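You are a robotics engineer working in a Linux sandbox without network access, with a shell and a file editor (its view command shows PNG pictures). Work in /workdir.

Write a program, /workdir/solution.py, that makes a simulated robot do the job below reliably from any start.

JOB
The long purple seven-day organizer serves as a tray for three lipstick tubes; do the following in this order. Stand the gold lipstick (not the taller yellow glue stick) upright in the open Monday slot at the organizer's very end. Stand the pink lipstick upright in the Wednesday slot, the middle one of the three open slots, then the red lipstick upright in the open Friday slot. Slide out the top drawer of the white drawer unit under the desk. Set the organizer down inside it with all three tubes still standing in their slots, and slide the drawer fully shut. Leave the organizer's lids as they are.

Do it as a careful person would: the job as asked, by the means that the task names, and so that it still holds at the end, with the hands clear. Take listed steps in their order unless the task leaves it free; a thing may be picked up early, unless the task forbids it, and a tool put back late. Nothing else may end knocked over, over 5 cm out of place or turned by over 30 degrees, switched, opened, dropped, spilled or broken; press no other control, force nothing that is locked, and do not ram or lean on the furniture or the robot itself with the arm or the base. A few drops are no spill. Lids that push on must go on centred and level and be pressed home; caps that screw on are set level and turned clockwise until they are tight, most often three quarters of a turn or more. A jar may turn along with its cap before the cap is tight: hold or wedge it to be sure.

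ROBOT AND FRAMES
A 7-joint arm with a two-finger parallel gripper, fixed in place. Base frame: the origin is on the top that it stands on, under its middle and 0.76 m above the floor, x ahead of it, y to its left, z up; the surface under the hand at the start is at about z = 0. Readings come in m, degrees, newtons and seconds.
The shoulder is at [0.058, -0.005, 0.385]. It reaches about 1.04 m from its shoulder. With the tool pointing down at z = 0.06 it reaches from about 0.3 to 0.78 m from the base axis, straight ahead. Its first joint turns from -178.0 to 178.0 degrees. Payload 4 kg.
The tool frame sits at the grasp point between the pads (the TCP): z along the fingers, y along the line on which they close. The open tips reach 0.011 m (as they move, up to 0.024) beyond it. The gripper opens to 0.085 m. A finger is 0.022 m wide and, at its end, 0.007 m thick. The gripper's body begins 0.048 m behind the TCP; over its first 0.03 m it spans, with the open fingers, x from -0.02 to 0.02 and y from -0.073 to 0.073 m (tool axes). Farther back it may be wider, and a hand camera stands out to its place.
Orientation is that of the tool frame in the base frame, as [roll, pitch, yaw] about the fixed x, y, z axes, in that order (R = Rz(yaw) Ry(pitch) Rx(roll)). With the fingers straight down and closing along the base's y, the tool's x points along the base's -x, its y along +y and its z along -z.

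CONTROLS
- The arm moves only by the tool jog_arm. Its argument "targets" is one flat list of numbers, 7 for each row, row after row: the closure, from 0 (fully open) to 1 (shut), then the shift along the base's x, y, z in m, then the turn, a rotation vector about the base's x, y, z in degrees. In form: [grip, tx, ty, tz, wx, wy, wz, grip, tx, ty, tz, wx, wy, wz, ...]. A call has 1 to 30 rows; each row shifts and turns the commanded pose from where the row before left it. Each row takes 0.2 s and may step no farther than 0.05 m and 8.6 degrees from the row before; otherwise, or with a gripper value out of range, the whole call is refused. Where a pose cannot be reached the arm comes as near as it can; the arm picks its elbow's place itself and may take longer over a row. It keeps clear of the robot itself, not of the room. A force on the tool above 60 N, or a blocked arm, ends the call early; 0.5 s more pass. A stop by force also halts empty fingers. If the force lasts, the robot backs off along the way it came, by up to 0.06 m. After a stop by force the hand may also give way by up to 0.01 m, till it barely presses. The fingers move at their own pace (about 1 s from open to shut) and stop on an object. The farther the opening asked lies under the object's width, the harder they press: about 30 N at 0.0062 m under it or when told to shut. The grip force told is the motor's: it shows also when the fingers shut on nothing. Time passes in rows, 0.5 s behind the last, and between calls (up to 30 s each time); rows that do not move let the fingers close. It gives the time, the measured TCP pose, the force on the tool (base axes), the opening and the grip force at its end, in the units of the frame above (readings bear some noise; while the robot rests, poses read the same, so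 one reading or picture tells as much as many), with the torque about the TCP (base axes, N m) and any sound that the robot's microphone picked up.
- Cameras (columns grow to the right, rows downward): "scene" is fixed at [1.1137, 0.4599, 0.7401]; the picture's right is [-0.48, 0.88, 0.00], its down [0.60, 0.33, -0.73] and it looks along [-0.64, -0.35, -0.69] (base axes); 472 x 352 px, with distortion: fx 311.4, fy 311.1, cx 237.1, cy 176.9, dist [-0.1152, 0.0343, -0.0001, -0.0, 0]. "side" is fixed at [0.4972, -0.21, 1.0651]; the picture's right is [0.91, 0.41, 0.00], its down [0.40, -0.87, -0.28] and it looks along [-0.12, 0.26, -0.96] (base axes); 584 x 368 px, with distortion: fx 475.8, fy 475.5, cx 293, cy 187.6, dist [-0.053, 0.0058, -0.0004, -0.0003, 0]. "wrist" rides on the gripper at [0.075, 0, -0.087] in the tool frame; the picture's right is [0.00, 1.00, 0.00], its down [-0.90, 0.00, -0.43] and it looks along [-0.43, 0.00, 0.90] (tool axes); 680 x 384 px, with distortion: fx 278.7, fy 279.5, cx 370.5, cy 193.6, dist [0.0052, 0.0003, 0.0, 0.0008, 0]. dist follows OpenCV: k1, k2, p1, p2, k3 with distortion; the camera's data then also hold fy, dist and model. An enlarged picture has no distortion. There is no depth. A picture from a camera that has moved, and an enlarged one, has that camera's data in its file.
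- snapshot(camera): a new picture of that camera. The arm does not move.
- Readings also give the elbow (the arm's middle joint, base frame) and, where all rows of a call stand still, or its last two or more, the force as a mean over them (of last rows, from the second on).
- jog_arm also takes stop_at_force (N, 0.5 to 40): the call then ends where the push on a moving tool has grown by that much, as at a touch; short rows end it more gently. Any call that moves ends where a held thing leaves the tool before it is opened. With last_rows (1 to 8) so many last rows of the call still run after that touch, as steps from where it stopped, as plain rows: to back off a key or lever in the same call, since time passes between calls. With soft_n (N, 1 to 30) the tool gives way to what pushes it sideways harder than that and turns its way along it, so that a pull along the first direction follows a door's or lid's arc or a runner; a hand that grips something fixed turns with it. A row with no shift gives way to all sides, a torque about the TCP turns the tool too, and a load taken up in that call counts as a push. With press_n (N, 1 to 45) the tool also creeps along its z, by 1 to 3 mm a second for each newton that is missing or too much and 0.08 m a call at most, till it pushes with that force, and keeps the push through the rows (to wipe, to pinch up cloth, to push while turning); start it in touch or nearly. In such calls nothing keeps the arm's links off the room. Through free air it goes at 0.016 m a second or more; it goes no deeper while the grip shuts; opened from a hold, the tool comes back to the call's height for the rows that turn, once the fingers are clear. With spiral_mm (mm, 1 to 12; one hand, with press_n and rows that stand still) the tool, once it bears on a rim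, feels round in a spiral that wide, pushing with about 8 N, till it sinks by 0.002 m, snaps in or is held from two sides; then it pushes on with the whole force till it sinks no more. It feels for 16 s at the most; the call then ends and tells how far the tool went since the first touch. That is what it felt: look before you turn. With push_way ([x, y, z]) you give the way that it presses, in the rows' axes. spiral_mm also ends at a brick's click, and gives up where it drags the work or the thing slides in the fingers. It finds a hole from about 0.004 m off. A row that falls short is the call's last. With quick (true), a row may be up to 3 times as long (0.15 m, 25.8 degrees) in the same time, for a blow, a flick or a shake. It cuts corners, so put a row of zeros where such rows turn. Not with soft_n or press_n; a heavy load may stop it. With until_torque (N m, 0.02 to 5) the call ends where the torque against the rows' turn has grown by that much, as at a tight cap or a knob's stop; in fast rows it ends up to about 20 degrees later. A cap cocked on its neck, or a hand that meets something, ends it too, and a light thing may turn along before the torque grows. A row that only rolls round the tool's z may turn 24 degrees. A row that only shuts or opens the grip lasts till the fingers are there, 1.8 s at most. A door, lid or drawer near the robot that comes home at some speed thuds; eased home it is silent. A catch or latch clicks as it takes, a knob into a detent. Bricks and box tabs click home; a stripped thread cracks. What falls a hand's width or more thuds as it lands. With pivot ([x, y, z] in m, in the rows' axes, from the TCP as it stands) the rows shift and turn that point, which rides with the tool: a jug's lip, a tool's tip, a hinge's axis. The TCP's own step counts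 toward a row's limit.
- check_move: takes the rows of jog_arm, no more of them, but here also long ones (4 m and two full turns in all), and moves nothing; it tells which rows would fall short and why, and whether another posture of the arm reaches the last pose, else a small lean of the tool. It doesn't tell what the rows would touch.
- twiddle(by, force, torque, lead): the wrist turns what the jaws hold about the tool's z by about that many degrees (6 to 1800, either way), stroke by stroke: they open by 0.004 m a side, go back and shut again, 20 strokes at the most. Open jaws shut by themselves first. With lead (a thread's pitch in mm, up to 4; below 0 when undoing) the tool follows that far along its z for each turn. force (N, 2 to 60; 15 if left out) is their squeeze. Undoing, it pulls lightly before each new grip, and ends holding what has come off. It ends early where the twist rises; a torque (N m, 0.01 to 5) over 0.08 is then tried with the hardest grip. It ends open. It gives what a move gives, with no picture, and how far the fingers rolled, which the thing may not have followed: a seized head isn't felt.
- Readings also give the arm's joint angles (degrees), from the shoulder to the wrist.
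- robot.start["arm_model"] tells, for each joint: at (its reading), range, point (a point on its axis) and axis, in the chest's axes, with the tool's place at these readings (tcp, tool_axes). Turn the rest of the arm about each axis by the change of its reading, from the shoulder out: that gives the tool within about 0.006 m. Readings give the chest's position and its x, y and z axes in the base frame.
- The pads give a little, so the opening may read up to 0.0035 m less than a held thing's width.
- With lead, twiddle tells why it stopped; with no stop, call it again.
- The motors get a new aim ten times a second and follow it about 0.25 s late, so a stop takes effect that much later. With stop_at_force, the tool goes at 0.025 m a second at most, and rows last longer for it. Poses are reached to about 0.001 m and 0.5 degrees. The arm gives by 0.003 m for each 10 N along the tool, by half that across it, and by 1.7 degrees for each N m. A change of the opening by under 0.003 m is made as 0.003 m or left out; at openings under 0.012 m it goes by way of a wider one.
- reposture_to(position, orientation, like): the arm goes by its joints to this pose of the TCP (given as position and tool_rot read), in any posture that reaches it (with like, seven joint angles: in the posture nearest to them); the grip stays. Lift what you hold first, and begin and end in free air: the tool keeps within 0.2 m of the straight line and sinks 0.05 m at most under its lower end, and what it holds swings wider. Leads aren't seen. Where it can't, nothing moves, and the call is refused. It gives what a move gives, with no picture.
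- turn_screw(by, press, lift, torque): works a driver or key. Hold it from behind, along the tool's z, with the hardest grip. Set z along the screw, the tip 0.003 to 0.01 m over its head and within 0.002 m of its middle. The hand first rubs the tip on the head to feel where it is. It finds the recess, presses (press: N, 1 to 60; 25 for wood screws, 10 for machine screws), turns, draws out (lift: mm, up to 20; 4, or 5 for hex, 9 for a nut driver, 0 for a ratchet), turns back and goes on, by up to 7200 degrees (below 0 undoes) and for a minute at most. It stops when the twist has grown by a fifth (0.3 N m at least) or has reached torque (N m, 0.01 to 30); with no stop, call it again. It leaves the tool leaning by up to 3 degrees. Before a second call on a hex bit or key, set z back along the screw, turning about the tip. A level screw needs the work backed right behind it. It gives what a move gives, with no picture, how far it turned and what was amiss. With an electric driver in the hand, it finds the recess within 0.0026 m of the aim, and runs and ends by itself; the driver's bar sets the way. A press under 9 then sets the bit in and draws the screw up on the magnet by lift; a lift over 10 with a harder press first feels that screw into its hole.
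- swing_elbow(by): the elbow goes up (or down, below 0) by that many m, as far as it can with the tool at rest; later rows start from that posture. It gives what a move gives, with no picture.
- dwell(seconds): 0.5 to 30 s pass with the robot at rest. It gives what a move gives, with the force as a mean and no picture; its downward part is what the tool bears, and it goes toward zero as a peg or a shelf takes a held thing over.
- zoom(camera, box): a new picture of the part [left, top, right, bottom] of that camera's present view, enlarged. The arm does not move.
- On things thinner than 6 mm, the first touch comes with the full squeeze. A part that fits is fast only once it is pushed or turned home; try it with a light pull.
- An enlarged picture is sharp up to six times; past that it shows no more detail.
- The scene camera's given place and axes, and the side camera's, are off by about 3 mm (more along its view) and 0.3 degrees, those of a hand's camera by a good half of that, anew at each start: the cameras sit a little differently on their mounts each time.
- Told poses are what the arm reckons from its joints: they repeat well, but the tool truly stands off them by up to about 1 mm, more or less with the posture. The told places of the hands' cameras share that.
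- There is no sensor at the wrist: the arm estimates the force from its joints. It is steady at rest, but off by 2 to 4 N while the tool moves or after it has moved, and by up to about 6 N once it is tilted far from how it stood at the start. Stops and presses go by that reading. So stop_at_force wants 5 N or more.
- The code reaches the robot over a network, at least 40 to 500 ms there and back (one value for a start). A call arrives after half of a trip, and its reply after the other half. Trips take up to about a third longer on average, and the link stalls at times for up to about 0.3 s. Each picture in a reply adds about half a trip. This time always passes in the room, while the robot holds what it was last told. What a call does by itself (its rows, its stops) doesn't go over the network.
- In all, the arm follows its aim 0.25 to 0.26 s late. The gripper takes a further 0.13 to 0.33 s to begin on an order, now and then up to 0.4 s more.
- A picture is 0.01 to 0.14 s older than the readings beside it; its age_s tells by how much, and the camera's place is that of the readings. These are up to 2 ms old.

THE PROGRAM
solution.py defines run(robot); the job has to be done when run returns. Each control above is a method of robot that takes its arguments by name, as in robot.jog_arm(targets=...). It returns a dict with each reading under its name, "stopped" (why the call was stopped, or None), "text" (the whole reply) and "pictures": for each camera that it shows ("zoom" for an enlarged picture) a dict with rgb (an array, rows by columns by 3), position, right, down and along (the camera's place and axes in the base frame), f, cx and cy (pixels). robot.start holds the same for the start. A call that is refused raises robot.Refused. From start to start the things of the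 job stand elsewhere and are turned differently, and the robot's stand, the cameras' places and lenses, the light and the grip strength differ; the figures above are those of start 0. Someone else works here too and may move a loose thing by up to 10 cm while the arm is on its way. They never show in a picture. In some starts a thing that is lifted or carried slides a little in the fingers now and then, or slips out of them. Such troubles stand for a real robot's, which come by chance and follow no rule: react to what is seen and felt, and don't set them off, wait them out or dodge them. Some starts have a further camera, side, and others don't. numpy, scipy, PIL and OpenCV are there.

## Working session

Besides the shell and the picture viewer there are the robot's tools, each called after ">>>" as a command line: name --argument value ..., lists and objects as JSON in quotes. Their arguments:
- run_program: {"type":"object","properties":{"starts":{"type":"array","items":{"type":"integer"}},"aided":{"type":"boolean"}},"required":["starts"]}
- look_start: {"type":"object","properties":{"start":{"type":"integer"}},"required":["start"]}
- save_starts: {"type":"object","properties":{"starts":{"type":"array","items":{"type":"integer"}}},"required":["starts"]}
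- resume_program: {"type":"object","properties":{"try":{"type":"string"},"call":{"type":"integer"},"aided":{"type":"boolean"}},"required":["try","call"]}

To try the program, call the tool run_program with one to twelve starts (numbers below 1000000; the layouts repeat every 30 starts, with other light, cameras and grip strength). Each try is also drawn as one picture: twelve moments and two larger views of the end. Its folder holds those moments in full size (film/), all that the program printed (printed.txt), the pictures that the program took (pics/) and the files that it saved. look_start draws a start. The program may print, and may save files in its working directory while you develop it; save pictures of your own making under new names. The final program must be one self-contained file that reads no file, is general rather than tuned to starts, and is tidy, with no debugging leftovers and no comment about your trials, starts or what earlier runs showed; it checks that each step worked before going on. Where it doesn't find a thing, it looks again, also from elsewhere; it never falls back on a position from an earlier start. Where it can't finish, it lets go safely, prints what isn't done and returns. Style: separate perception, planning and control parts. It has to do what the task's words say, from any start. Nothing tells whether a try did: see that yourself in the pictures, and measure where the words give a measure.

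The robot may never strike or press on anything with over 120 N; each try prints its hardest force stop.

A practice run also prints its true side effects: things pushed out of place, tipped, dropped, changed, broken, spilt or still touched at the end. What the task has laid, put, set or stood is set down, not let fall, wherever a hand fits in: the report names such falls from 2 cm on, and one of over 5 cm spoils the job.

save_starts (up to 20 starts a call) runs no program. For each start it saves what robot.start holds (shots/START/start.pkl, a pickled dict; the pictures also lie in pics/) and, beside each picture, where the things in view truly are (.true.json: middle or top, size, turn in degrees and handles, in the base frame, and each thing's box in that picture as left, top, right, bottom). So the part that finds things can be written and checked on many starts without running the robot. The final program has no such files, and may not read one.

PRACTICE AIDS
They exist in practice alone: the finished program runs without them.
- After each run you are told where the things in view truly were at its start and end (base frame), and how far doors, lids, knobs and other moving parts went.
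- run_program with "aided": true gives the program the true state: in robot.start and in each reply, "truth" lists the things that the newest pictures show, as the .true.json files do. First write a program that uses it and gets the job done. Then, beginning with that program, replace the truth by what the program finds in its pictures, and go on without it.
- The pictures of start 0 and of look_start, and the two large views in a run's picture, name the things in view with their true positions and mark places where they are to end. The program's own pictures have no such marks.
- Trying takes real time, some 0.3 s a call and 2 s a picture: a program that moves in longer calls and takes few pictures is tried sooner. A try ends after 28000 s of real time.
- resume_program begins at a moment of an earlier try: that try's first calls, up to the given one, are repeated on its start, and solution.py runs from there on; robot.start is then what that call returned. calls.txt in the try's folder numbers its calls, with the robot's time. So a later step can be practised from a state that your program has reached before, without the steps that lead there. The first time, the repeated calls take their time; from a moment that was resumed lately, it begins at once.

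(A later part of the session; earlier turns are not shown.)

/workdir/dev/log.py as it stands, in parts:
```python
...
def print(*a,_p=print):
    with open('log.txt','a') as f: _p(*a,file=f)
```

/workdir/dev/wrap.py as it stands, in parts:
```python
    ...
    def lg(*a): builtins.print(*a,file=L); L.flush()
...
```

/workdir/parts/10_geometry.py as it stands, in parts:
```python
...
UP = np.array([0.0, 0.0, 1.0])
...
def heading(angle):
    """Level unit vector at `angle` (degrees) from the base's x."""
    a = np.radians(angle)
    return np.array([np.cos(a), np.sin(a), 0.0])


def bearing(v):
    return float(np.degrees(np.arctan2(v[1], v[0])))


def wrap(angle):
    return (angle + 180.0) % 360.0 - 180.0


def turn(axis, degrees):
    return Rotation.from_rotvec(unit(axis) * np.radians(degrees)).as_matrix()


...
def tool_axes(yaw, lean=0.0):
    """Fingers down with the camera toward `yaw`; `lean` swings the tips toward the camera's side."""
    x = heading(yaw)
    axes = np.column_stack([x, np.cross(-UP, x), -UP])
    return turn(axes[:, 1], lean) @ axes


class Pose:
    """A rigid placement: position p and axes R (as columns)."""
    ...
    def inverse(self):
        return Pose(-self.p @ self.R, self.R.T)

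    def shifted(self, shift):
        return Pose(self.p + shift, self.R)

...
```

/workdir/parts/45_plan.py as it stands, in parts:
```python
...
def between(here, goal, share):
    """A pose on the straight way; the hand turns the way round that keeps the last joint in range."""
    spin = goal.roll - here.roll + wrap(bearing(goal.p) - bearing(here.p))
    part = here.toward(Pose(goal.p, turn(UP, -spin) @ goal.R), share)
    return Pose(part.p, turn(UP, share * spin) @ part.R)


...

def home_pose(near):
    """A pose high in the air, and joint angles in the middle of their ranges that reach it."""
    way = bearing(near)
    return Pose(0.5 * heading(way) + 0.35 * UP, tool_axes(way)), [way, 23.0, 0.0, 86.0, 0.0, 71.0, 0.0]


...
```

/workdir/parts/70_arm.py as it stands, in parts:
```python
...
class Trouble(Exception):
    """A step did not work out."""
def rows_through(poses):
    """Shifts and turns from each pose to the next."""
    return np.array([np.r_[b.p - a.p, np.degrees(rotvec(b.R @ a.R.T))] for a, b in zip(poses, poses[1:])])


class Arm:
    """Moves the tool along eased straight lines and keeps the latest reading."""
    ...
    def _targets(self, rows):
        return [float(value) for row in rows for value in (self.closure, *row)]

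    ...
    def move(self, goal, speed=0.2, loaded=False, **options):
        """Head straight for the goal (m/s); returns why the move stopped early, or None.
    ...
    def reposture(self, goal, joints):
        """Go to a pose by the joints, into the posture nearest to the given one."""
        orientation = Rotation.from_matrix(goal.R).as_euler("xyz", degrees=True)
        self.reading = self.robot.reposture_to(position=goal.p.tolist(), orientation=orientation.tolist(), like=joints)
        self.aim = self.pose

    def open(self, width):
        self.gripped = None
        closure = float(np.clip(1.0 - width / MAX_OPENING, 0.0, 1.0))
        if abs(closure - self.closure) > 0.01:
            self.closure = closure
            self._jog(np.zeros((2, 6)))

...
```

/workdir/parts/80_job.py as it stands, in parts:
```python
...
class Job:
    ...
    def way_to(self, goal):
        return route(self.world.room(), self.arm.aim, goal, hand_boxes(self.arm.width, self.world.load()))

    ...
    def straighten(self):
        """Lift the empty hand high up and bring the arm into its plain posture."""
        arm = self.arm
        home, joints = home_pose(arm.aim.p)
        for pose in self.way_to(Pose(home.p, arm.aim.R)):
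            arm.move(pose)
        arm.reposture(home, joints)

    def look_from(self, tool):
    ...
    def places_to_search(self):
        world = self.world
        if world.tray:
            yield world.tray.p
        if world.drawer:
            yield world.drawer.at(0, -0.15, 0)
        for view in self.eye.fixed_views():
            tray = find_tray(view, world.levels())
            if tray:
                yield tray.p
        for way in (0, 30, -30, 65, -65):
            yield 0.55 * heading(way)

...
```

View /tmp/a.png

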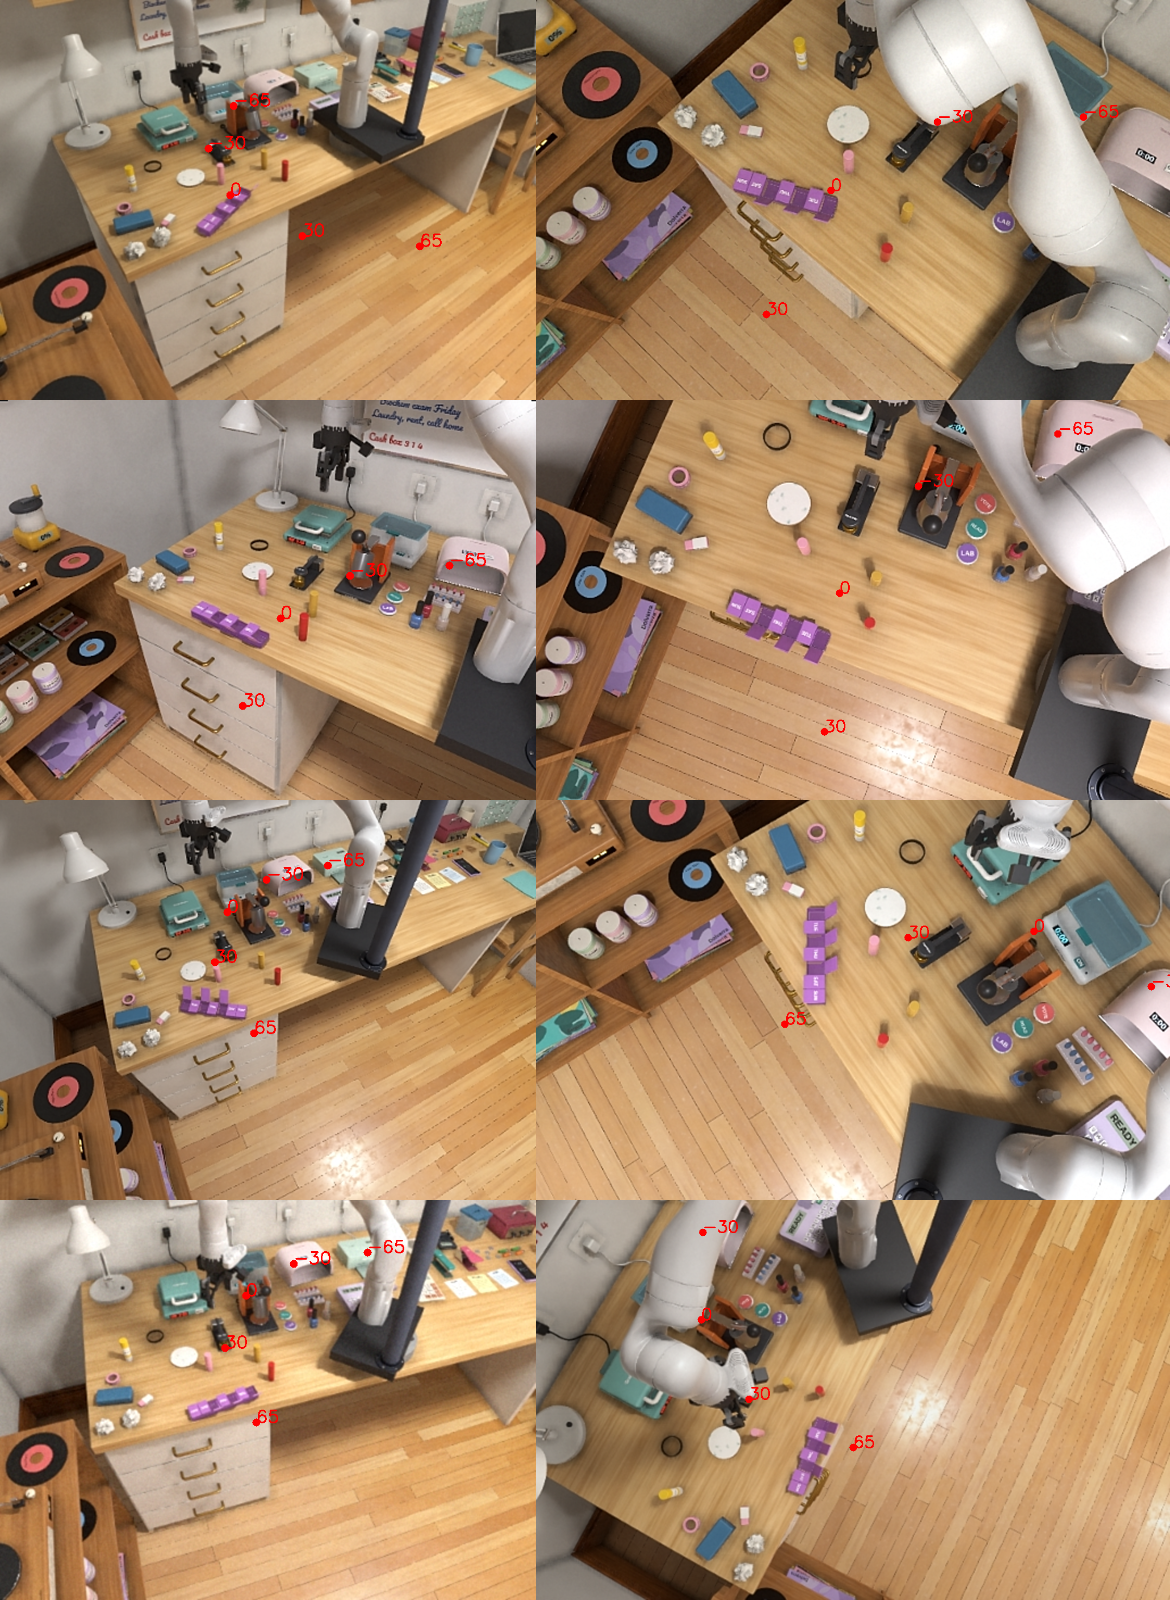

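```bash
cd /workdir && python3 - <<'E'
import re
def sub(f,a,b):
    s=open('parts/'+f).read()
    assert s.count(a)==1,(f,a,s.count(a))
    open('parts/'+f,'w').write(s.replace(a,b))
sub('45_plan.py','''def home_pose(near):
    """A pose high in the air, and joint angles in the middle of their ranges that reach it."""
    way = bearing(near)
    return Pose(0.5 * heading(way) + 0.35 * UP, tool_axes(way)), [way, 23.0, 0.0, 86.0, 0.0, 71.0, 0.0]
''','''def home_poses(near):
    """Poses high in the air, clear of the stand's post, each with mid-range joint angles that reach it."""
    nearest = float(np.clip(bearing(near), -40.0, 60.0))
    return [(Pose(0.5 * heading(way) + 0.35 * UP, tool_axes(way)), [way, 23.0, 0.0, 86.0, 0.0, 71.0, 0.0])
            for way in (nearest, nearest / 2, 20.0)]
''')
sub('70_arm.py','''        """Go to a pose by the joints, into the posture nearest to the given one."""
        orientation = Rotation.from_matrix(goal.R).as_euler("xyz", degrees=True)
        self.reading = self.robot.reposture_to(position=goal.p.tolist(), orientation=orientation.tolist(), like=joints)
        self.aim = self.pose
''','''        """Go to a pose by the joints, into the posture nearest to the given one; returns whether there is a way."""
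        orientation = Rotation.from_matrix(goal.R).as_euler("xyz", degrees=True).tolist()
        try:
            self.reading = self.robot.reposture_to(position=goal.p.tolist(), orientation=orientation, like=joints)
        except self.robot.Refused:
            return False
        self.aim = self.pose
        return True
''')
sub('80_job.py','''        home, joints = home_pose(arm.aim.p)
        for pose in self.way_to(Pose(home.p, arm.aim.R)):
            arm.move(pose)
        arm.reposture(home, joints)
''','''        for home, joints in home_poses(arm.aim.p):
            swing = turn(UP, bearing(home.p) - bearing(arm.aim.p))
            for pose in self.way_to(Pose(home.p, swing @ arm.aim.R)):
                arm.move(pose)
            if arm.reposture(home, joints):
                return
        raise Trouble("the arm finds no way into its plain posture")
''')
sub('80_job.py','for way in (0, 30, -30, 65, -65):','for way in (20, 45, 0):')
E
grep -n "home_pose\|reposture" parts/*.py dev/*.py; cat dev/wrap.py; cat build.sh; ./build.sh dev/wrap.py
```

```text
parts/45_plan.py:51:def home_poses(near):
parts/70_arm.py:87:    def reposture(self, goal, joints):
parts/70_arm.py:91:            self.reading = self.robot.reposture_to(position=goal.p.tolist(), orientation=orientation, like=joints)
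parts/80_job.py:29:        for home, joints in home_poses(arm.aim.p):
parts/80_job.py:33:            if arm.reposture(home, joints):
dev/e2.py:17:    a.reposture(hi,q); log(a,'repo')
dev/wrap.py:39:    orp=Arm.reposture
dev/wrap.py:42:    Arm.reposture=rp
_run=run
def run(robot):
    import pickle,traceback,time,inspect,builtins
    shots=[]; L=open('log.txt','w'); st={'arm':None}
    def lg(*a): builtins.print(*a,file=L); L.flush()
    def pr(*a): lg('##',*a); builtins.print(*a)
    globals()['print']=pr
    def who(): return '<'.join([f.function for f in inspect.stack(0) if f.function in Job.__dict__ and f.function not in('step','travel','look_from')][:2])
    def fmt(x):
        if isinstance(x,Pose): return f"({(x.p*1e3).round(1).tolist()} y{x.yaw:.1f} t{x.tilt:.1f})"
        if isinstance(x,np.ndarray): return str(x.round(4).tolist()) if x.size<5 else f'n={len(x)}'
        if isinstance(x,float): return f'{x:.4f}'
        return str(x)
    def tr(r):
        T=r.get('truth')
        if not T: return ''
        return ' TRUE '+' '.join(f"{t['name'][:4]}{t['centre']}y{t['yaw']}t{t['tilt']}" for t in T if t['name'] in('lipstick','pill organizer'))+''.join(f" {t['name'][-12:]}={t['now']}" for t in T if 'thursday' in t['name'] or 'top drawer' in t['name'])
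    oi=Job.__init__
    def init(self,r): oi(self,r); st['job']=self
    Job.__init__=init
    oj=Arm._jog
    def jog(self,rows,**o):
        near=''
        try:
            w=st['job'].world
            if w.tray is not None and w.held!='tray':
                P=np.vstack([w.tray.apply(TRAY_POINTS)]+[t.apply(TUBE_POINTS) for t in w.tubes().values()]); q=self.aim; g=1; c=0
                for x in rows:
                    q=Pose(q.p+x[:3],Rotation.from_rotvec(np.radians(x[3:])).as_matrix()@q.R); B=hand_boxes(self.width)
                    g=min(g,Room._gaps(q,B,P).min(initial=1)); c=max(c,int((Room._gaps(q,B,w.clutter)<0.003).sum()))
                if g<0.012: near=f' NEAR{g*1e3:.0f}'
                if c>2: near+=f' CLUT{c}'
        except Exception as e: near=' ERR'+str(e)
        st['arm']=self; s=oj(self,rows,**o); r=self.reading
        known=('time','position','tool_rot','ft_force','wrist_torque','gripper_width','finger_force','joint angles','elbow','chest','joints allow','mean force','stops so far')
        lg(f"{r['time']:.0f}",who()+near.replace(' ','_'),len(rows),np.round(r['position'],4).tolist(),np.round(r['tool_rot']).astype(int).tolist(),'F',np.round(r['ft_force']).astype(int).tolist(),'w',r['gripper_width'],round(r['finger_force']),np.round(r['joint angles']).astype(int).tolist(),[l[:70] for l in r['text'].split('\n') if not l.startswith(known)] or '')
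        return s
    Arm._jog=jog
    orp=Arm.reposture
    def rp(self,g,j):
        orp(self,g,j); r=self.reading; lg(f"{r['time']:.0f}",'REPOSTURE',np.round(r['position'],3).tolist(),np.round(r['joint angles']).astype(int).tolist(),r['stopped'])
    Arm.reposture=rp
    ofh=Eye._from_hand
    def fh(self,reply):
        v=ofh(self,reply); (p,)=reply['pictures'].values(); a=self.arm
        q={k:x for k,x in p.items() if k!='rgb'}; q['png']=cv2.imencode('.png',np.asarray(p['rgb']))[1]
        shots.append(dict(tag=who(),pic=q,truth=reply.get('truth',[]),p=a.pose.p,R=a.pose.R,width=a.width,off=self.offset.copy()))
        lg('  PIC',len(shots)-1,tr(reply)); return v
    Eye._from_hand=fh
    def spy(n):
        f=globals()[n]
        def g(*a,**k):
            t=time.time(); x=f(*a,**k); lg('   ',n,[b for b in a if isinstance(b,str)] or '',fmt(x),f'{time.time()-t:.1f}s'); return x
        globals()[n]=g
    for n in 'find_tray find_tube follow_tube held_tray held_tube tube_in_slot tube_clings cap_first lid_angle find_desk_edge find_top_handle drawer_travel bareness find_clutter camera_offset'.split(): spy(n)
    orr=Arm.reaches
    def reaches(self,*g):
        x=orr(self,*g)
        if not x: lg('    unreachable',fmt(g[-1]))
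        return x
    Arm.reaches=reaches
    try: _run(robot)
    except KeyError as e: pr(traceback.format_exc() if 'stop here' not in str(e) else 'STOPPED')
    except Exception: pr(traceback.format_exc())
    finally: pickle.dump(shots,open('shots.pkl','wb'))
#!/bin/bash
# build.sh [dev main]  -> solution.py
cd /workdir
python3 - "$@" <<'P'
import sys,glob
files=sorted(glob.glob('parts/*.py'))+sys.argv[1:]
open('solution.py','w').write('\n\n\n'.join(open(f).read().strip('\n') for f in files)+'\n')
P
python3 -m py_compile solution.py && wc -l solution.py
1818 solution.py
```

```bash
cd /workdir && python3 - <<'E'
s=open('dev/wrap.py').read()
s=s.replace("orp(self,g,j); r=self.reading; lg(f\"{r['time']:.0f}\",'REPOSTURE',","ok=orp(self,g,j); r=self.reading; lg(f\"{r['time']:.0f}\",'REPOSTURE',ok,").replace(".astype(int).tolist(),r['stopped'])\n",".astype(int).tolist(),r['stopped']); return ok\n")
open('dev/wrap.py','w').write(s)
E
sed -n 39,42p dev/wrap.py; ./build.sh dev/wrap.py
```

```text
    orp=Arm.reposture
    def rp(self,g,j):
        ok=orp(self,g,j); r=self.reading; lg(f"{r['time']:.0f}",'REPOSTURE',ok,np.round(r['position'],3).tolist(),np.round(r['joint angles']).astype(int).tolist(),r['stopped']); return ok
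    Arm.reposture=rp
1818 solution.py
```

>>> run_program --starts '[617,621,30077,30011]'

```text
start 617: the program ran to its end; ended at 359 s after 211 calls; force stops 0; side effects: none; picture: runs/035_start617/film.png
truly, at the start (base frame, m): lipstick middle [0.347, 0.276, 0.033], turned 45.0 degrees; pill organizer Monday cell top [0.294, 0.41, 0.004], turned 53.0 degrees; lipstick middle [0.467, 0.382, 0.033], turned 45.0 degrees; pill organizer Wednesday cell top [0.331, 0.46, 0.004], turned 53.0 degrees; lipstick middle [0.269, 0.325, 0.033], turned 45.0 degrees; pill organizer Friday cell top [0.369, 0.509, 0.004], turned 53.0 degrees; desk top drawer middle [0.598, 0.413, -0.171], slid to 0.0 (shut 0.0, open 0.447); pill organizer middle [0.35, 0.484, 0.01], turned 53.0 degrees; pill organizer monday lid middle [0.267, 0.431, 0.039], turned to 125.0 degrees (shut 0.0, open 125.0); lipstick cap middle [0.269, 0.325, 0.052], turned 45.0 degrees
truly, at the end (base frame, m): lipstick middle [0.391, 0.349, -0.169], turned 112.0 degrees; lipstick middle [0.437, 0.393, -0.169], turned -38.0 degrees; lipstick middle [0.482, 0.438, -0.169], turned 127.0 degrees; desk top drawer middle [0.598, 0.413, -0.171], slid to 0.0 (shut 0.0, open 0.447); pill organizer middle [0.457, 0.414, -0.196], turned 45.0 degrees; pill organizer wednesday lid middle [0.412, 0.416, -0.167], turned to 125.0 degrees (shut 0.0, open 125.0); pill organizer monday lid middle [0.367, 0.372, -0.167], turned to 125.0 degrees (shut 0.0, open 125.0); pill organizer friday lid middle [0.456, 0.46, -0.167], turned to 125.0 degrees (shut 0.0, open 125.0); lipstick cap middle [0.437, 0.393, -0.151], turned -38.0 degrees; lipstick cap middle [0.391, 0.349, -0.151], turned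 112.0 degrees; lipstick cap middle [0.482, 0.438, -0.151], turned 127.0 degrees; eraser middle [0.573, 0.587, 0.006], turned -105.0 degrees; crumpled paper middle [0.561, 0.668, 0.023], turned 85.0 degrees; pill organizer tuesday lid middle [0.416, 0.368, -0.184], turned to -0.0 degrees (shut 0.0, open 125.0); pill organizer thursday lid middle [0.46, 0.411, -0.184], turned to -0.0 degrees (shut 0.0, open 125.0); pill organizer saturday lid middle [0.504, 0.455, -0.184], turned to -0.0 degrees (shut 0.0, open 125.0)
truly, parts that move: desk top drawer slides from 0 (shut) to 447 (open) mm: 0 at the start, 0 to 300.2 on the way, 0 at the end; pill organizer monday lid turns from 0 (shut) to 125 (open) degrees: 125 at the start, 125 to 125 on the way, 125 at the end; pill organizer wednesday lid turns from 0 (shut) to 125 (open) degrees: 125 at the start, 125 to 125 on the way, 125 at the end; pill organizer tuesday lid turns from 0 (shut) to 125 (open) degrees: -0 at the start, -0 to -0 on the way, -0 at the end; pill organizer friday lid turns from 0 (shut) to 125 (open) degrees: 125 at the start, 125 to 125 on the way, 125 at the end; pill organizer thursday lid turns from 0 (shut) to 125 (open) degrees: -0 at the start, -0 to -0 on the way, -0 at the end; pill organizer saturday lid turns from 0 (shut) to 125 (open) degrees: -0 at the start, -0 to -0 on the way, -0 at the end; badge press lever turns from 0 (shut) to 21 (open) degrees: -0 at the start, -0 to -0 on the way, -0 at the end
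The job is done.

start 621: the program ran to its end; ended at 382 s after 203 calls; force stops 0; side effects: none; picture: runs/035_start621/film.png
truly, at the start (base frame, m): lipstick middle [0.311, 0.24, 0.033], turned 45.0 degrees; pill organizer Monday cell top [0.484, 0.487, 0.004], turned -168.0 degrees; lipstick middle [0.431, 0.346, 0.033], turned 45.0 degrees; pill organizer Wednesday cell top [0.424, 0.473, 0.004], turned -168.0 degrees; lipstick middle [0.233, 0.29, 0.033], turned 45.0 degrees; pill organizer Friday cell top [0.363, 0.46, 0.004], turned -168.0 degrees; desk top drawer middle [0.563, 0.378, -0.171], slid to 0.0 (shut 0.0, open 0.447); pill organizer middle [0.393, 0.467, 0.01], turned -168.0 degrees
truly, at the end (base frame, m): lipstick middle [0.444, 0.4, -0.169], turned 138.0 degrees; desk top drawer middle [0.563, 0.378, -0.171], slid to -0.0 (shut 0.0, open 0.447); pill organizer middle [0.422, 0.377, -0.196], turned -135.0 degrees; lipstick cap middle [0.4, 0.356, -0.151], turned 108.0 degrees; lipstick cap middle [0.444, 0.4, -0.151], turned 138.0 degrees; eraser middle [0.538, 0.551, 0.006], turned -105.0 degrees; pill organizer saturday lid middle [0.377, 0.335, -0.184], turned to -0.0 degrees (shut 0.0, open 125.0); crumpled paper middle [0.525, 0.633, 0.023], turned 85.0 degrees; pill organizer thursday lid middle [0.42, 0.379, -0.184], turned to -0.0 degrees (shut 0.0, open 125.0); pill organizer sunday lid middle [0.355, 0.313, -0.184], turned to -0.0 degrees (shut 0.0, open 125.0); lipstick cap middle [0.488, 0.442, -0.151], turned 78.0 degrees; pill organizer tuesday lid middle [0.463, 0.423, -0.184], turned to -0.0 degrees (shut 0.0, open 125.0); pill organizer friday lid middle [0.425, 0.331, -0.167],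 turned to 125.0 degrees (shut 0.0, open 125.0); pill organizer wednesday lid middle [0.468, 0.375, -0.167], turned to 125.0 degrees (shut 0.0, open 125.0); pill organizer monday lid middle [0.512, 0.419, -0.167], turned to 125.0 degrees (shut 0.0, open 125.0); blank coaster middle [0.537, 0.339, 0.003], turned 45.0 degrees
truly, parts that move: desk top drawer slides from 0 (shut) to 447 (open) mm: 0 at the start, 0 to 300.9 on the way, -0 at the end; pill organizer sunday lid turns from 0 (shut) to 125 (open) degrees: -0 at the start, -0 to -0 on the way, -0 at the end; pill organizer friday lid turns from 0 (shut) to 125 (open) degrees: 125 at the start, 125 to 125 on the way, 125 at the end; pill organizer saturday lid turns from 0 (shut) to 125 (open) degrees: -0 at the start, -0 to -0 on the way, -0 at the end; pill organizer wednesday lid turns from 0 (shut) to 125 (open) degrees: 125 at the start, 125 to 125 on the way, 125 at the end; pill organizer thursday lid turns from 0 (shut) to 125 (open) degrees: -0 at the start, -0 to -0 on the way, -0 at the end; pill organizer tuesday lid turns from 0 (shut) to 125 (open) degrees: -0 at the start, -0 to -0 on the way, -0 at the end; seal embosser lever turns from 0 (shut) to 7 (open) degrees: -0 at the start, -0 to -0 on the way, -0 at the end
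The job is done.

start 30077: the program ran to its end; ended at 368 s after 202 calls; force stops 0; side effects: none; picture: runs/035_start30077/film.png
truly, at the start (base frame, m): lipstick middle [0.347, 0.276, 0.033], turned 45.0 degrees; pill organizer Monday cell top [0.294, 0.41, 0.004], turned 53.0 degrees; lipstick middle [0.467, 0.382, 0.033], turned 45.0 degrees; pill organizer Wednesday cell top [0.331, 0.46, 0.004], turned 53.0 degrees; lipstick middle [0.269, 0.325, 0.033], turned 45.0 degrees; pill organizer Friday cell top [0.369, 0.509, 0.004], turned 53.0 degrees; desk top drawer middle [0.598, 0.413, -0.171], slid to 0.0 (shut 0.0, open 0.447); pill organizer middle [0.35, 0.484, 0.01], turned 53.0 degrees; pill organizer monday lid middle [0.267, 0.431, 0.039], turned to 125.0 degrees (shut 0.0, open 125.0); lipstick cap middle [0.269, 0.325, 0.052], turned 45.0 degrees; pill organizer wednesday lid middle [0.304, 0.48, 0.039], turned to 125.0 degrees (shut 0.0, open 125.0); pill organizer tuesday lid middle [0.315, 0.433, 0.022], turned to -0.0 degrees (shut 0.0, open 125.0); pill organizer friday lid middle [0.342, 0.53, 0.039], turned to 125.0 degrees (shut 0.0, open 125.0); lipstick cap middle [0.347, 0.276, 0.052], turned 45.0 degrees; pill organizer thursday lid middle [0.353, 0.482, 0.022], turned to -0.0 degrees (shut 0.0, open 125.0); pill organizer saturday lid middle [0.39, 0.532, 0.022], turned to -0.0 degrees (shut 0.0, open 125.0)
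truly, at the end (base frame, m): desk top drawer middle [0.598, 0.413, -0.171], slid to 0.0 (shut 0.0, open 0.447); pill organizer middle [0.461, 0.411, -0.196], turned 46.0 degrees; pill organizer wednesday lid middle [0.415, 0.412, -0.167], turned to 125.0 degrees (shut 0.0, open 125.0); pill organizer monday lid middle [0.372, 0.368, -0.167], turned to 125.0 degrees (shut 0.0, open 125.0); pill organizer friday lid middle [0.459, 0.457, -0.167], turned to 125.0 degrees (shut 0.0, open 125.0); lipstick cap middle [0.437, 0.386, -0.151], turned -37.0 degrees; lipstick cap middle [0.398, 0.346, -0.151], turned 99.0 degrees; lipstick cap middle [0.482, 0.433, -0.151], turned -37.0 degrees; eraser middle [0.573, 0.587, 0.006], turned -105.0 degrees; crumpled paper middle [0.561, 0.668, 0.023], turned 85.0 degrees; pill organizer tuesday lid middle [0.42, 0.364, -0.184], turned to -0.0 degrees (shut 0.0, open 125.0); pill organizer thursday lid middle [0.463, 0.408, -0.184], turned to -0.0 degrees (shut 0.0, open 125.0); pill organizer saturday lid middle [0.507, 0.453, -0.184], turned to -0.0 degrees (shut 0.0, open 125.0); pill organizer sunday lid middle [0.528, 0.475, -0.184], turned to -0.0 degrees (shut 0.0, open 125.0); blank coaster middle [0.573, 0.375, 0.003], turned 45.0 degrees; seal embosser lever middle [0.494, 0.256, 0.046], turned to -0.0 degrees (shut 0.0, open 7.0)
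truly, parts that move: desk top drawer slides from 0 (shut) to 447 (open) mm: 0 at the start, 0 to 300.5 on the way, 0 at the end; pill organizer monday lid turns from 0 (shut) to 125 (open) degrees: 125 at the start, 125 to 125 on the way, 125 at the end; pill organizer wednesday lid turns from 0 (shut) to 125 (open) degrees: 125 at the start, 125 to 125 on the way, 125 at the end; pill organizer tuesday lid turns from 0 (shut) to 125 (open) degrees: -0 at the start, -0 to -0 on the way, -0 at the end; pill organizer friday lid turns from 0 (shut) to 125 (open) degrees: 125 at the start, 125 to 125 on the way, 125 at the end; pill organizer thursday lid turns from 0 (shut) to 125 (open) degrees: -0 at the start, -0 to -0 on the way, -0 at the end; pill organizer saturday lid turns from 0 (shut) to 125 (open) degrees: -0 at the start, -0 to -0 on the way, -0 at the end; badge press lever turns from 0 (shut) to 21 (open) degrees: -0 at the start, -0 to -0 on the way, -0 at the end
The job is done.

start 30011: the program ran to its end; ended at 385 s after 202 calls; force stops 0; side effects: none; picture: runs/035_start30011/film.png
truly, at the start (base frame, m): lipstick middle [0.44, -0.05, 0.033], turned 0.0 degrees; pill organizer Monday cell top [0.546, 0.04, 0.004], turned -15.0 degrees; lipstick middle [0.6, -0.06, 0.033], turned 0.0 degrees; pill organizer Wednesday cell top [0.606, 0.023, 0.004], turned -15.0 degrees; lipstick middle [0.42, 0.04, 0.033], turned 0.0 degrees; pill organizer Friday cell top [0.666, 0.007, 0.004], turned -15.0 degrees; desk top drawer middle [0.715, -0.13, -0.171], slid to 0.0 (shut 0.0, open 0.447); pill organizer middle [0.636, 0.015, 0.01], turned -15.0 degrees; badge press lever middle [0.38, -0.207, 0.117], turned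 to -0.0 degrees (shut 0.0, open 21.0); badge press middle [0.38, -0.25, 0.07], turned 180.0 degrees; jewelry cleaner lid middle [0.359, -0.48, 0.094], turned to -0.0 degrees (shut 0.0, open 105.0); seal embosser lever middle [0.53, -0.168, 0.046], turned to -0.0 degrees (shut 0.0, open 7.0); jewelry cleaner start button middle [0.325, -0.406, 0.042], slid to -0.0 (shut 0.0, open 0.002); silver ring middle [0.42, -0.365, 0.004], turned -180.0 degrees; heat press start button middle [0.575, -0.338, 0.017], slid to -0.0 (shut 0.0, open 0.002); seal embosser middle [0.53, -0.19, 0.02], turned 180.0 degrees
truly, at the end (base frame, m): desk top drawer middle [0.715, -0.13, -0.171], slid to 0.0 (shut 0.0, open 0.447); pill organizer middle [0.618, -0.033, -0.196], turned 1.0 degrees; pill organizer wednesday lid middle [0.587, 0.001, -0.167], turned to 125.0 degrees (shut 0.0, open 125.0); pill organizer monday lid middle [0.525, 0.0, -0.167], turned to 125.0 degrees (shut 0.0, open 125.0); pill organizer friday lid middle [0.649, 0.002, -0.167], turned to 125.0 degrees (shut 0.0, open 125.0); lipstick cap middle [0.584, -0.031, -0.151], turned 91.0 degrees; lipstick cap middle [0.526, -0.032, -0.151], turned 91.0 degrees; lipstick cap middle [0.65, -0.032, -0.151], turned 91.0 degrees; eraser middle [0.82, 0.01, 0.006], turned -150.0 degrees; crumpled paper middle [0.869, 0.076, 0.023], turned 40.0 degrees; pill organizer tuesday lid middle [0.556, -0.036, -0.184], turned to -0.0 degrees (shut 0.0, open 125.0); pill organizer thursday lid middle [0.618, -0.036, -0.184], turned to -0.0 degrees (shut 0.0, open 125.0); pill organizer saturday lid middle [0.68, -0.035, -0.184], turned to -0.0 degrees (shut 0.0, open 125.0); pill organizer sunday lid middle [0.711, -0.035,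 -0.184], turned to -0.0 degrees (shut 0.0, open 125.0); blank coaster middle [0.67, -0.14, 0.003], turned 0.0 degrees; seal embosser lever middle [0.53, -0.168, 0.046], turned to -0.0 degrees (shut 0.0, open 7.0)
truly, parts that move: desk top drawer slides from 0 (shut) to 447 (open) mm: 0 at the start, 0 to 299.7 on the way, 0 at the end; badge press lever turns from 0 (shut) to 21 (open) degrees: -0 at the start, -0 to -0 on the way, -0 at the end; jewelry cleaner lid turns from 0 (shut) to 105 (open) degrees: -0 at the start, -0 to -0 on the way, -0 at the end; seal embosser lever turns from 0 (shut) to 7 (open) degrees: -0 at the start, -0 to -0 on the way, -0 at the end; jewelry cleaner start button slides from 0 (shut) to 2 (open) mm: -0 at the start, -0 to -0 on the way, -0 at the end; heat press start button slides from 0 (shut) to 2 (open) mm: -0 at the start, -0 to -0 on the way, -0 at the end; pill organizer monday lid turns from 0 (shut) to 125 (open) degrees: 125 at the start, 125 to 125 on the way, 125 at the end; pill organizer wednesday lid turns from 0 (shut) to 125 (open) degrees: 125 at the start, 125 to 125 on the way, 125 at the end
The job is done.
```

```bash
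cd /workdir && grep -H "REPOSTURE\|##" runs/035_*/log.txt; grep -c "NEAR\|CLUT" runs/035_*/log.txt; head -12 runs/035_start617/log.txt; grep -h "CLUT" runs/035_*/log.txt | head -20
```

```text
runs/035_start30011/log.txt:13 REPOSTURE True [0.417, -0.277, 0.35] [-39, 22, -2, 89, 1, 69, 3] None
runs/035_start30011/log.txt:266 REPOSTURE True [0.451, 0.215, 0.35] [28, 22, -1, 90, 0, 68, -4] None
runs/035_start30011/log.txt:## The job is done.
runs/035_start30077/log.txt:12 REPOSTURE True [0.25, 0.433, 0.35] [65, 25, -1, 85, 0, 70, -6] None
runs/035_start30077/log.txt:253 REPOSTURE True [0.25, 0.433, 0.35] [64, 25, -3, 85, 2, 70, -8] None
runs/035_start30077/log.txt:## The job is done.
runs/035_start617/log.txt:9 REPOSTURE True [0.25, 0.433, 0.351] [66, 25, -1, 85, 0, 70, -6] None
runs/035_start617/log.txt:248 REPOSTURE True [0.25, 0.433, 0.35] [64, 25, -3, 85, 1, 70, -7] None
runs/035_start617/log.txt:## The job is done.
runs/035_start621/log.txt:12 REPOSTURE True [0.25, 0.433, 0.35] [65, 25, -2, 85, 1, 70, -7] None
runs/035_start621/log.txt:266 REPOSTURE True [0.25, 0.433, 0.35] [65, 25, -1, 85, 0, 70, -6] None
runs/035_start621/log.txt:## The job is done.
runs/035_start30011/log.txt:18
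runs/035_start30077/log.txt:21
runs/035_start617/log.txt:20
runs/035_start621/log.txt:22
2 survey 2 [-0.0688, 0.4547, 0.2927] [180, 0, -180] F [0, 0, 0] w 0.0199 0 [98, 29, -12, 91, 6, 61, 69] 
    find_tray  ([349.3, 483.3, -2.1] y52.2 t0.0) 0.2s
3 straighten<survey 4 [-0.0688, 0.4546, 0.2925] [180, 0, -180] F [0, 0, 2] w 0.0199 0 [98, 29, -12, 91, 6, 61, 69] ["stopped in row 1: the arm was blocked (arm near the robot's body); the"]
4 straighten<survey 11 [-0.0636, 0.4534, 0.2931] [180, 0, 179] F [0, -1, 2] w 0.0199 0 [97, 29, -12, 91, 7, 61, 68] ["stopped in row 2: the arm was blocked (arm near the robot's body); the"]
9 REPOSTURE True [0.25, 0.433, 0.351] [66, 25, -1, 85, 0, 70, -6] None
10 survey 5 [0.2217, 0.4762, 0.3503] [180, -20, 54] F [1, 0, 2] w 0.0199 0 [77, 17, 2, 101, 10, 44, -27] 
12 survey 2 [0.22, 0.4768, 0.3421] [180, -20, 54] F [1, 0, 4] w 0.0199 0 [78, 18, 2, 101, 10, 43, -28] 
  PIC 0 
14 survey 8 [0.3718, 0.3419, 0.3425] [-180, -20, 54] F [0, 2, 2] w 0.0199 0 [47, 12, 2, 109, -5, 39, 12] 
  PIC 1 
16 survey 8 [0.1843, 0.2562, 0.3429] [-180, -20, 54] F [2, 1, 2] w 0.0199 0 [55, -12, -11, 133, 3, 40, -14] 
  PIC 2 
```

View /workdir/runs/035_start617/film.png

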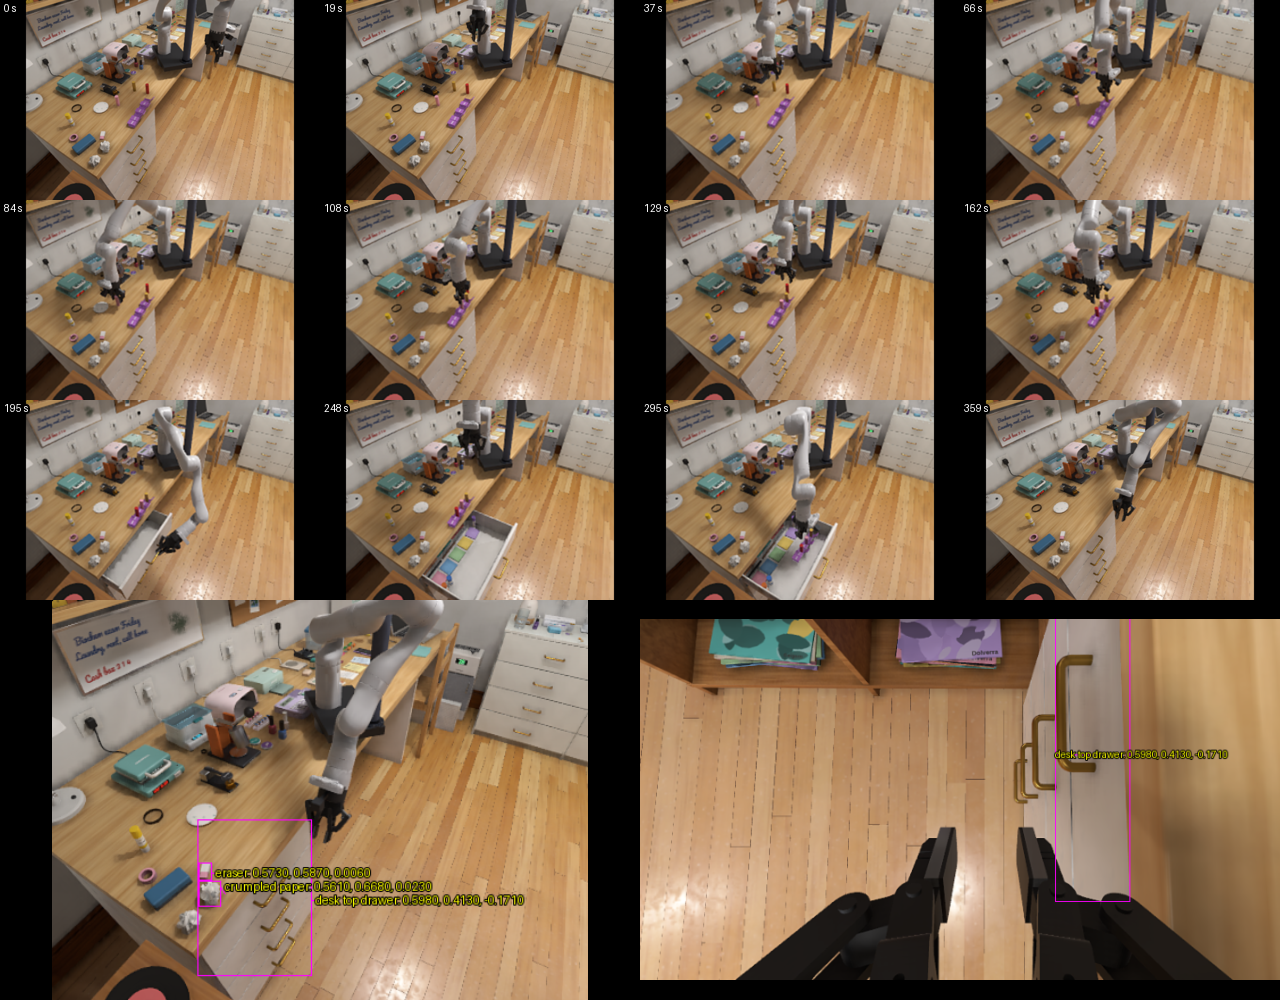

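```bash
cd /workdir && head -6 runs/035_start621/log.txt; head -6 runs/035_start30077/log.txt; grep -c "blocked" runs/035_*/log.txt; grep -l "blocked" runs/*/log.txt | head -20; head -12 runs/035_start617/calls.txt | cut -c1-260; head -12 runs/031_start617/calls.txt | cut -c1-260
cat > dev/e9.py <<'E'
def run(robot):
    arm=Arm(robot)
    def show(n,r): print(n,r['position'],r['joint angles'],r['stopped'],[l for l in r['text'].split('\n') if 'stopped' in l or 'short' in l or 'row' in l])
    def swung(a,dz=0):
        piv=Pose([0.06,0,0])
        return (piv@Pose([0,0,dz],turn(UP,a))@piv.inverse())@arm.aim
    for n,g in (('up',arm.aim.shifted(0.05*UP)),('swing',swung(-10)),('swing35',swung(-35)),('x',arm.aim.shifted([0.1,0,0]))):
        poses=[between(arm.aim,g,s) for s in np.linspace(0,1,9)]
        print(n,robot.check_move(targets=arm._targets(rows_through(poses)))['text'][:400])
    print(arm.move(swung(-35))); show('swing',arm.reading)
    print(arm.move(swung(-5))); show('swing',arm.reading)
E
./build.sh dev/e9.py
```

```text
2 survey 2 [-0.0747, 0.4539, 0.3554] [180, 0, -180] F [0, 0, 0] w 0.0203 0 [97, 26, -14, 84, 6, 71, 68] 
    find_tray  ([397.8, 466.1, -3.1] y-167.4 t0.0) 0.2s
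6 straighten<survey 11 [0.2507, 0.4329, 0.3553] [-180, 0, 141] F [-1, -2, 0] w 0.0203 0 [66, 25, -1, 84, 0, 71, 75] 
7 straighten<survey 2 [0.2493, 0.4331, 0.3505] [180, 0, 141] F [1, -2, -1] w 0.0203 0 [66, 25, -1, 85, 0, 70, 74] 
12 REPOSTURE True [0.25, 0.433, 0.35] [65, 25, -2, 85, 1, 70, -7] None
14 survey 5 [0.2693, 0.4694, 0.3497] [-180, -20, 50] F [-1, -2, -1] w 0.0203 0 [72, 18, 3, 99, 8, 44, -24] 
2 survey 2 [0.1264, 0.4165, 0.3044] [180, 0, -180] F [0, 0, 0] w 0.02 0 [76, 22, -6, 100, 3, 59, 96] 
    find_tray  ([351.0, 487.1, -0.2] y53.0 t0.0) 0.2s
4 straighten<survey 4 [0.1263, 0.4162, 0.3503] [180, 0, -180] F [0, 1, 0] w 0.02 0 [76, 19, -7, 95, 2, 67, 97] 
6 straighten<survey 6 [0.2505, 0.4329, 0.3492] [-180, 0, 167] F [0, -1, 0] w 0.02 0 [65, 25, -1, 85, 0, 71, 101] 
12 REPOSTURE True [0.25, 0.433, 0.35] [65, 25, -1, 85, 0, 70, -6] None
14 survey 5 [0.2223, 0.4802, 0.3503] [180, -20, 54] F [1, 0, 0] w 0.02 0 [77, 18, 2, 100, 10, 44, -28] 
runs/035_start30011/log.txt:0
runs/035_start30077/log.txt:0
runs/035_start617/log.txt:2
runs/035_start621/log.txt:0
runs/008_start0/log.txt
runs/008_start15/log.txt
runs/008_start2/log.txt
runs/008_start20/log.txt
runs/008_start22/log.txt
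runs/008_start24/log.txt
runs/008_start3/log.txt
runs/008_start6/log.txt
runs/008_start8/log.txt
runs/035_start617/log.txt
1 1.8 s jog_arm
2 2.0 s snapshot
3 3.1 s jog_arm
4 4.1 s jog_arm
5 8.7 s reposture_to
6 10.4 s jog_arm
7 11.5 s jog_arm
8 11.6 s snapshot
9 13.9 s jog_arm
10 14.1 s snapshot
11 16.5 s jog_arm
12 16.6 s snapshot
1 1.8 s jog_arm
2 1.9 s snapshot
3 3.0 s jog_arm
4 4.5 s jog_arm
5 6.2 s dwell
6 7.1 s jog_arm
7 8.2 s jog_arm
8 10.0 s dwell
9 10.8 s jog_arm
10 11.8 s jog_arm
11 13.6 s dwell
12 14.5 s jog_arm
1764 solution.py
```

>>> run_program --starts '[617,621]' --aided true

```text
start 617: the program ran to its end; ended at 5 s after 6 calls; force stops 0; side effects: none; picture: runs/036_start617/film.png
truly, at the start (base frame, m): lipstick middle [0.347, 0.276, 0.033], turned 45.0 degrees; pill organizer Monday cell top [0.294, 0.41, 0.004], turned 53.0 degrees; lipstick middle [0.467, 0.382, 0.033], turned 45.0 degrees; pill organizer Wednesday cell top [0.331, 0.46, 0.004], turned 53.0 degrees; lipstick middle [0.269, 0.325, 0.033], turned 45.0 degrees; pill organizer Friday cell top [0.369, 0.509, 0.004], turned 53.0 degrees; desk top drawer middle [0.598, 0.413, -0.171], slid to 0.0 (shut 0.0, open 0.447); pill organizer middle [0.35, 0.484, 0.01], turned 53.0 degrees; pill organizer monday lid middle [0.267, 0.431, 0.039], turned to 125.0 degrees (shut 0.0, open 125.0); lipstick cap middle [0.269, 0.325, 0.052], turned 45.0 degrees
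truly, at the end (base frame, m): lipstick middle [0.347, 0.276, 0.033], turned 45.0 degrees; pill organizer Monday cell top [0.294, 0.41, 0.004], turned 53.0 degrees; lipstick middle [0.467, 0.382, 0.033], turned 45.0 degrees; pill organizer Wednesday cell top [0.331, 0.46, 0.004], turned 53.0 degrees; lipstick middle [0.269, 0.325, 0.033], turned 45.0 degrees; pill organizer Friday cell top [0.369, 0.509, 0.004], turned 53.0 degrees; desk top drawer middle [0.598, 0.413, -0.171], slid to 0.0 (shut 0.0, open 0.447); pill organizer middle [0.35, 0.484, 0.01], turned 53.0 degrees; pill organizer monday lid middle [0.267, 0.431, 0.039], turned to 125.0 degrees (shut 0.0, open 125.0); lipstick cap middle [0.269, 0.325, 0.052], turned 45.0 degrees; pill organizer wednesday lid middle [0.304, 0.48, 0.039], turned to 125.0 degrees (shut 0.0, open 125.0); pill organizer tuesday lid middle [0.315, 0.433, 0.022], turned to -0.0 degrees (shut 0.0, open 125.0); pill organizer friday lid middle [0.342, 0.53, 0.039], turned to 125.0 degrees (shut 0.0, open 125.0); pill organizer thursday lid middle [0.353, 0.482, 0.022], turned to -0.0 degrees (shut 0.0, open 125.0); lipstick cap middle [0.347, 0.276, 0.052], turned 45.0 degrees; pill organizer saturday lid middle [0.39, 0.532, 0.022], turned to -0.0 degrees (shut 0.0, open 125.0)
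truly, parts that move: desk top drawer slides from 0 (shut) to 447 (open) mm: 0 at the start, 0 to 0 on the way, 0 at the end; pill organizer monday lid turns from 0 (shut) to 125 (open) degrees: 125 at the start, 125 to 125 on the way, 125 at the end; pill organizer wednesday lid turns from 0 (shut) to 125 (open) degrees: 125 at the start, 125 to 125 on the way, 125 at the end; pill organizer tuesday lid turns from 0 (shut) to 125 (open) degrees: -0 at the start, -0 to -0 on the way, -0 at the end; pill organizer friday lid turns from 0 (shut) to 125 (open) degrees: 125 at the start, 125 to 125 on the way, 125 at the end; pill organizer thursday lid turns from 0 (shut) to 125 (open) degrees: -0 at the start, -0 to -0 on the way, -0 at the end; pill organizer saturday lid turns from 0 (shut) to 125 (open) degrees: -0 at the start, -0 to -0 on the way, -0 at the end
up every row is in reach
swing every row is in reach
swing35 every row is in reach
x every row is in reach
None
swing [0.2161, 0.4454, 0.2925] [69.9, 28.1, -0.8, 91.2, 0.2, 60.7, 74.4] None []
None
swing [0.2539, 0.4302, 0.2927] [65.8, 28.0, 0.4, 91.4, -0.3, 60.6, 74.9] None []

start 621: the program ran to its end; ended at 6 s after 6 calls; force stops 0; side effects: none; picture: runs/036_start621/film.png
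truly, at the start (base frame, m): lipstick middle [0.311, 0.24, 0.033], turned 45.0 degrees; pill organizer Monday cell top [0.484, 0.487, 0.004], turned -168.0 degrees; lipstick middle [0.431, 0.346, 0.033], turned 45.0 degrees; pill organizer Wednesday cell top [0.424, 0.473, 0.004], turned -168.0 degrees; lipstick middle [0.233, 0.29, 0.033], turned 45.0 degrees; pill organizer Friday cell top [0.363, 0.46, 0.004], turned -168.0 degrees; desk top drawer middle [0.563, 0.378, -0.171], slid to 0.0 (shut 0.0, open 0.447); pill organizer middle [0.393, 0.467, 0.01], turned -168.0 degrees
truly, at the end (base frame, m): lipstick middle [0.311, 0.24, 0.033], turned 45.0 degrees; pill organizer Monday cell top [0.484, 0.487, 0.004], turned -168.0 degrees; lipstick middle [0.431, 0.346, 0.033], turned 45.0 degrees; pill organizer Wednesday cell top [0.424, 0.473, 0.004], turned -168.0 degrees; lipstick middle [0.233, 0.29, 0.033], turned 45.0 degrees; pill organizer Friday cell top [0.363, 0.46, 0.004], turned -168.0 degrees; desk top drawer middle [0.563, 0.378, -0.171], slid to 0.0 (shut 0.0, open 0.447); pill organizer middle [0.393, 0.467, 0.01], turned -168.0 degrees; lipstick cap middle [0.233, 0.29, 0.052], turned 45.0 degrees; pill organizer sunday lid middle [0.302, 0.449, 0.022], turned to -0.0 degrees (shut 0.0, open 125.0); pill organizer friday lid middle [0.37, 0.427, 0.039], turned to 125.0 degrees (shut 0.0, open 125.0); pill organizer saturday lid middle [0.332, 0.456, 0.022], turned to -0.0 degrees (shut 0.0, open 125.0); lipstick cap middle [0.431, 0.346, 0.052], turned 45.0 degrees; lipstick cap middle [0.311, 0.24, 0.052], turned 45.0 degrees; pill organizer thursday lid middle [0.393, 0.47, 0.022], turned to -0.0 degrees (shut 0.0, open 125.0); pill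 organizer wednesday lid middle [0.431, 0.44, 0.039], turned to 125.0 degrees (shut 0.0, open 125.0)
truly, parts that move: desk top drawer slides from 0 (shut) to 447 (open) mm: 0 at the start, 0 to 0 on the way, 0 at the end; pill organizer sunday lid turns from 0 (shut) to 125 (open) degrees: -0 at the start, -0 to -0 on the way, -0 at the end; pill organizer friday lid turns from 0 (shut) to 125 (open) degrees: 125 at the start, 125 to 125 on the way, 125 at the end; pill organizer saturday lid turns from 0 (shut) to 125 (open) degrees: -0 at the start, -0 to -0 on the way, -0 at the end; pill organizer thursday lid turns from 0 (shut) to 125 (open) degrees: -0 at the start, -0 to -0 on the way, -0 at the end; pill organizer wednesday lid turns from 0 (shut) to 125 (open) degrees: 125 at the start, 125 to 125 on the way, 125 at the end
up every row is in reach
swing every row is in reach
swing35 every row is in reach
x every row is in reach
None
swing [0.21, 0.4489, 0.3554] [70.3, 24.8, -1.8, 84.3, 1.1, 71.0, 72.8] None []
None
swing [0.2493, 0.4345, 0.3553] [65.9, 24.9, -0.5, 83.9, 0.2, 71.3, 73.7] None []
```

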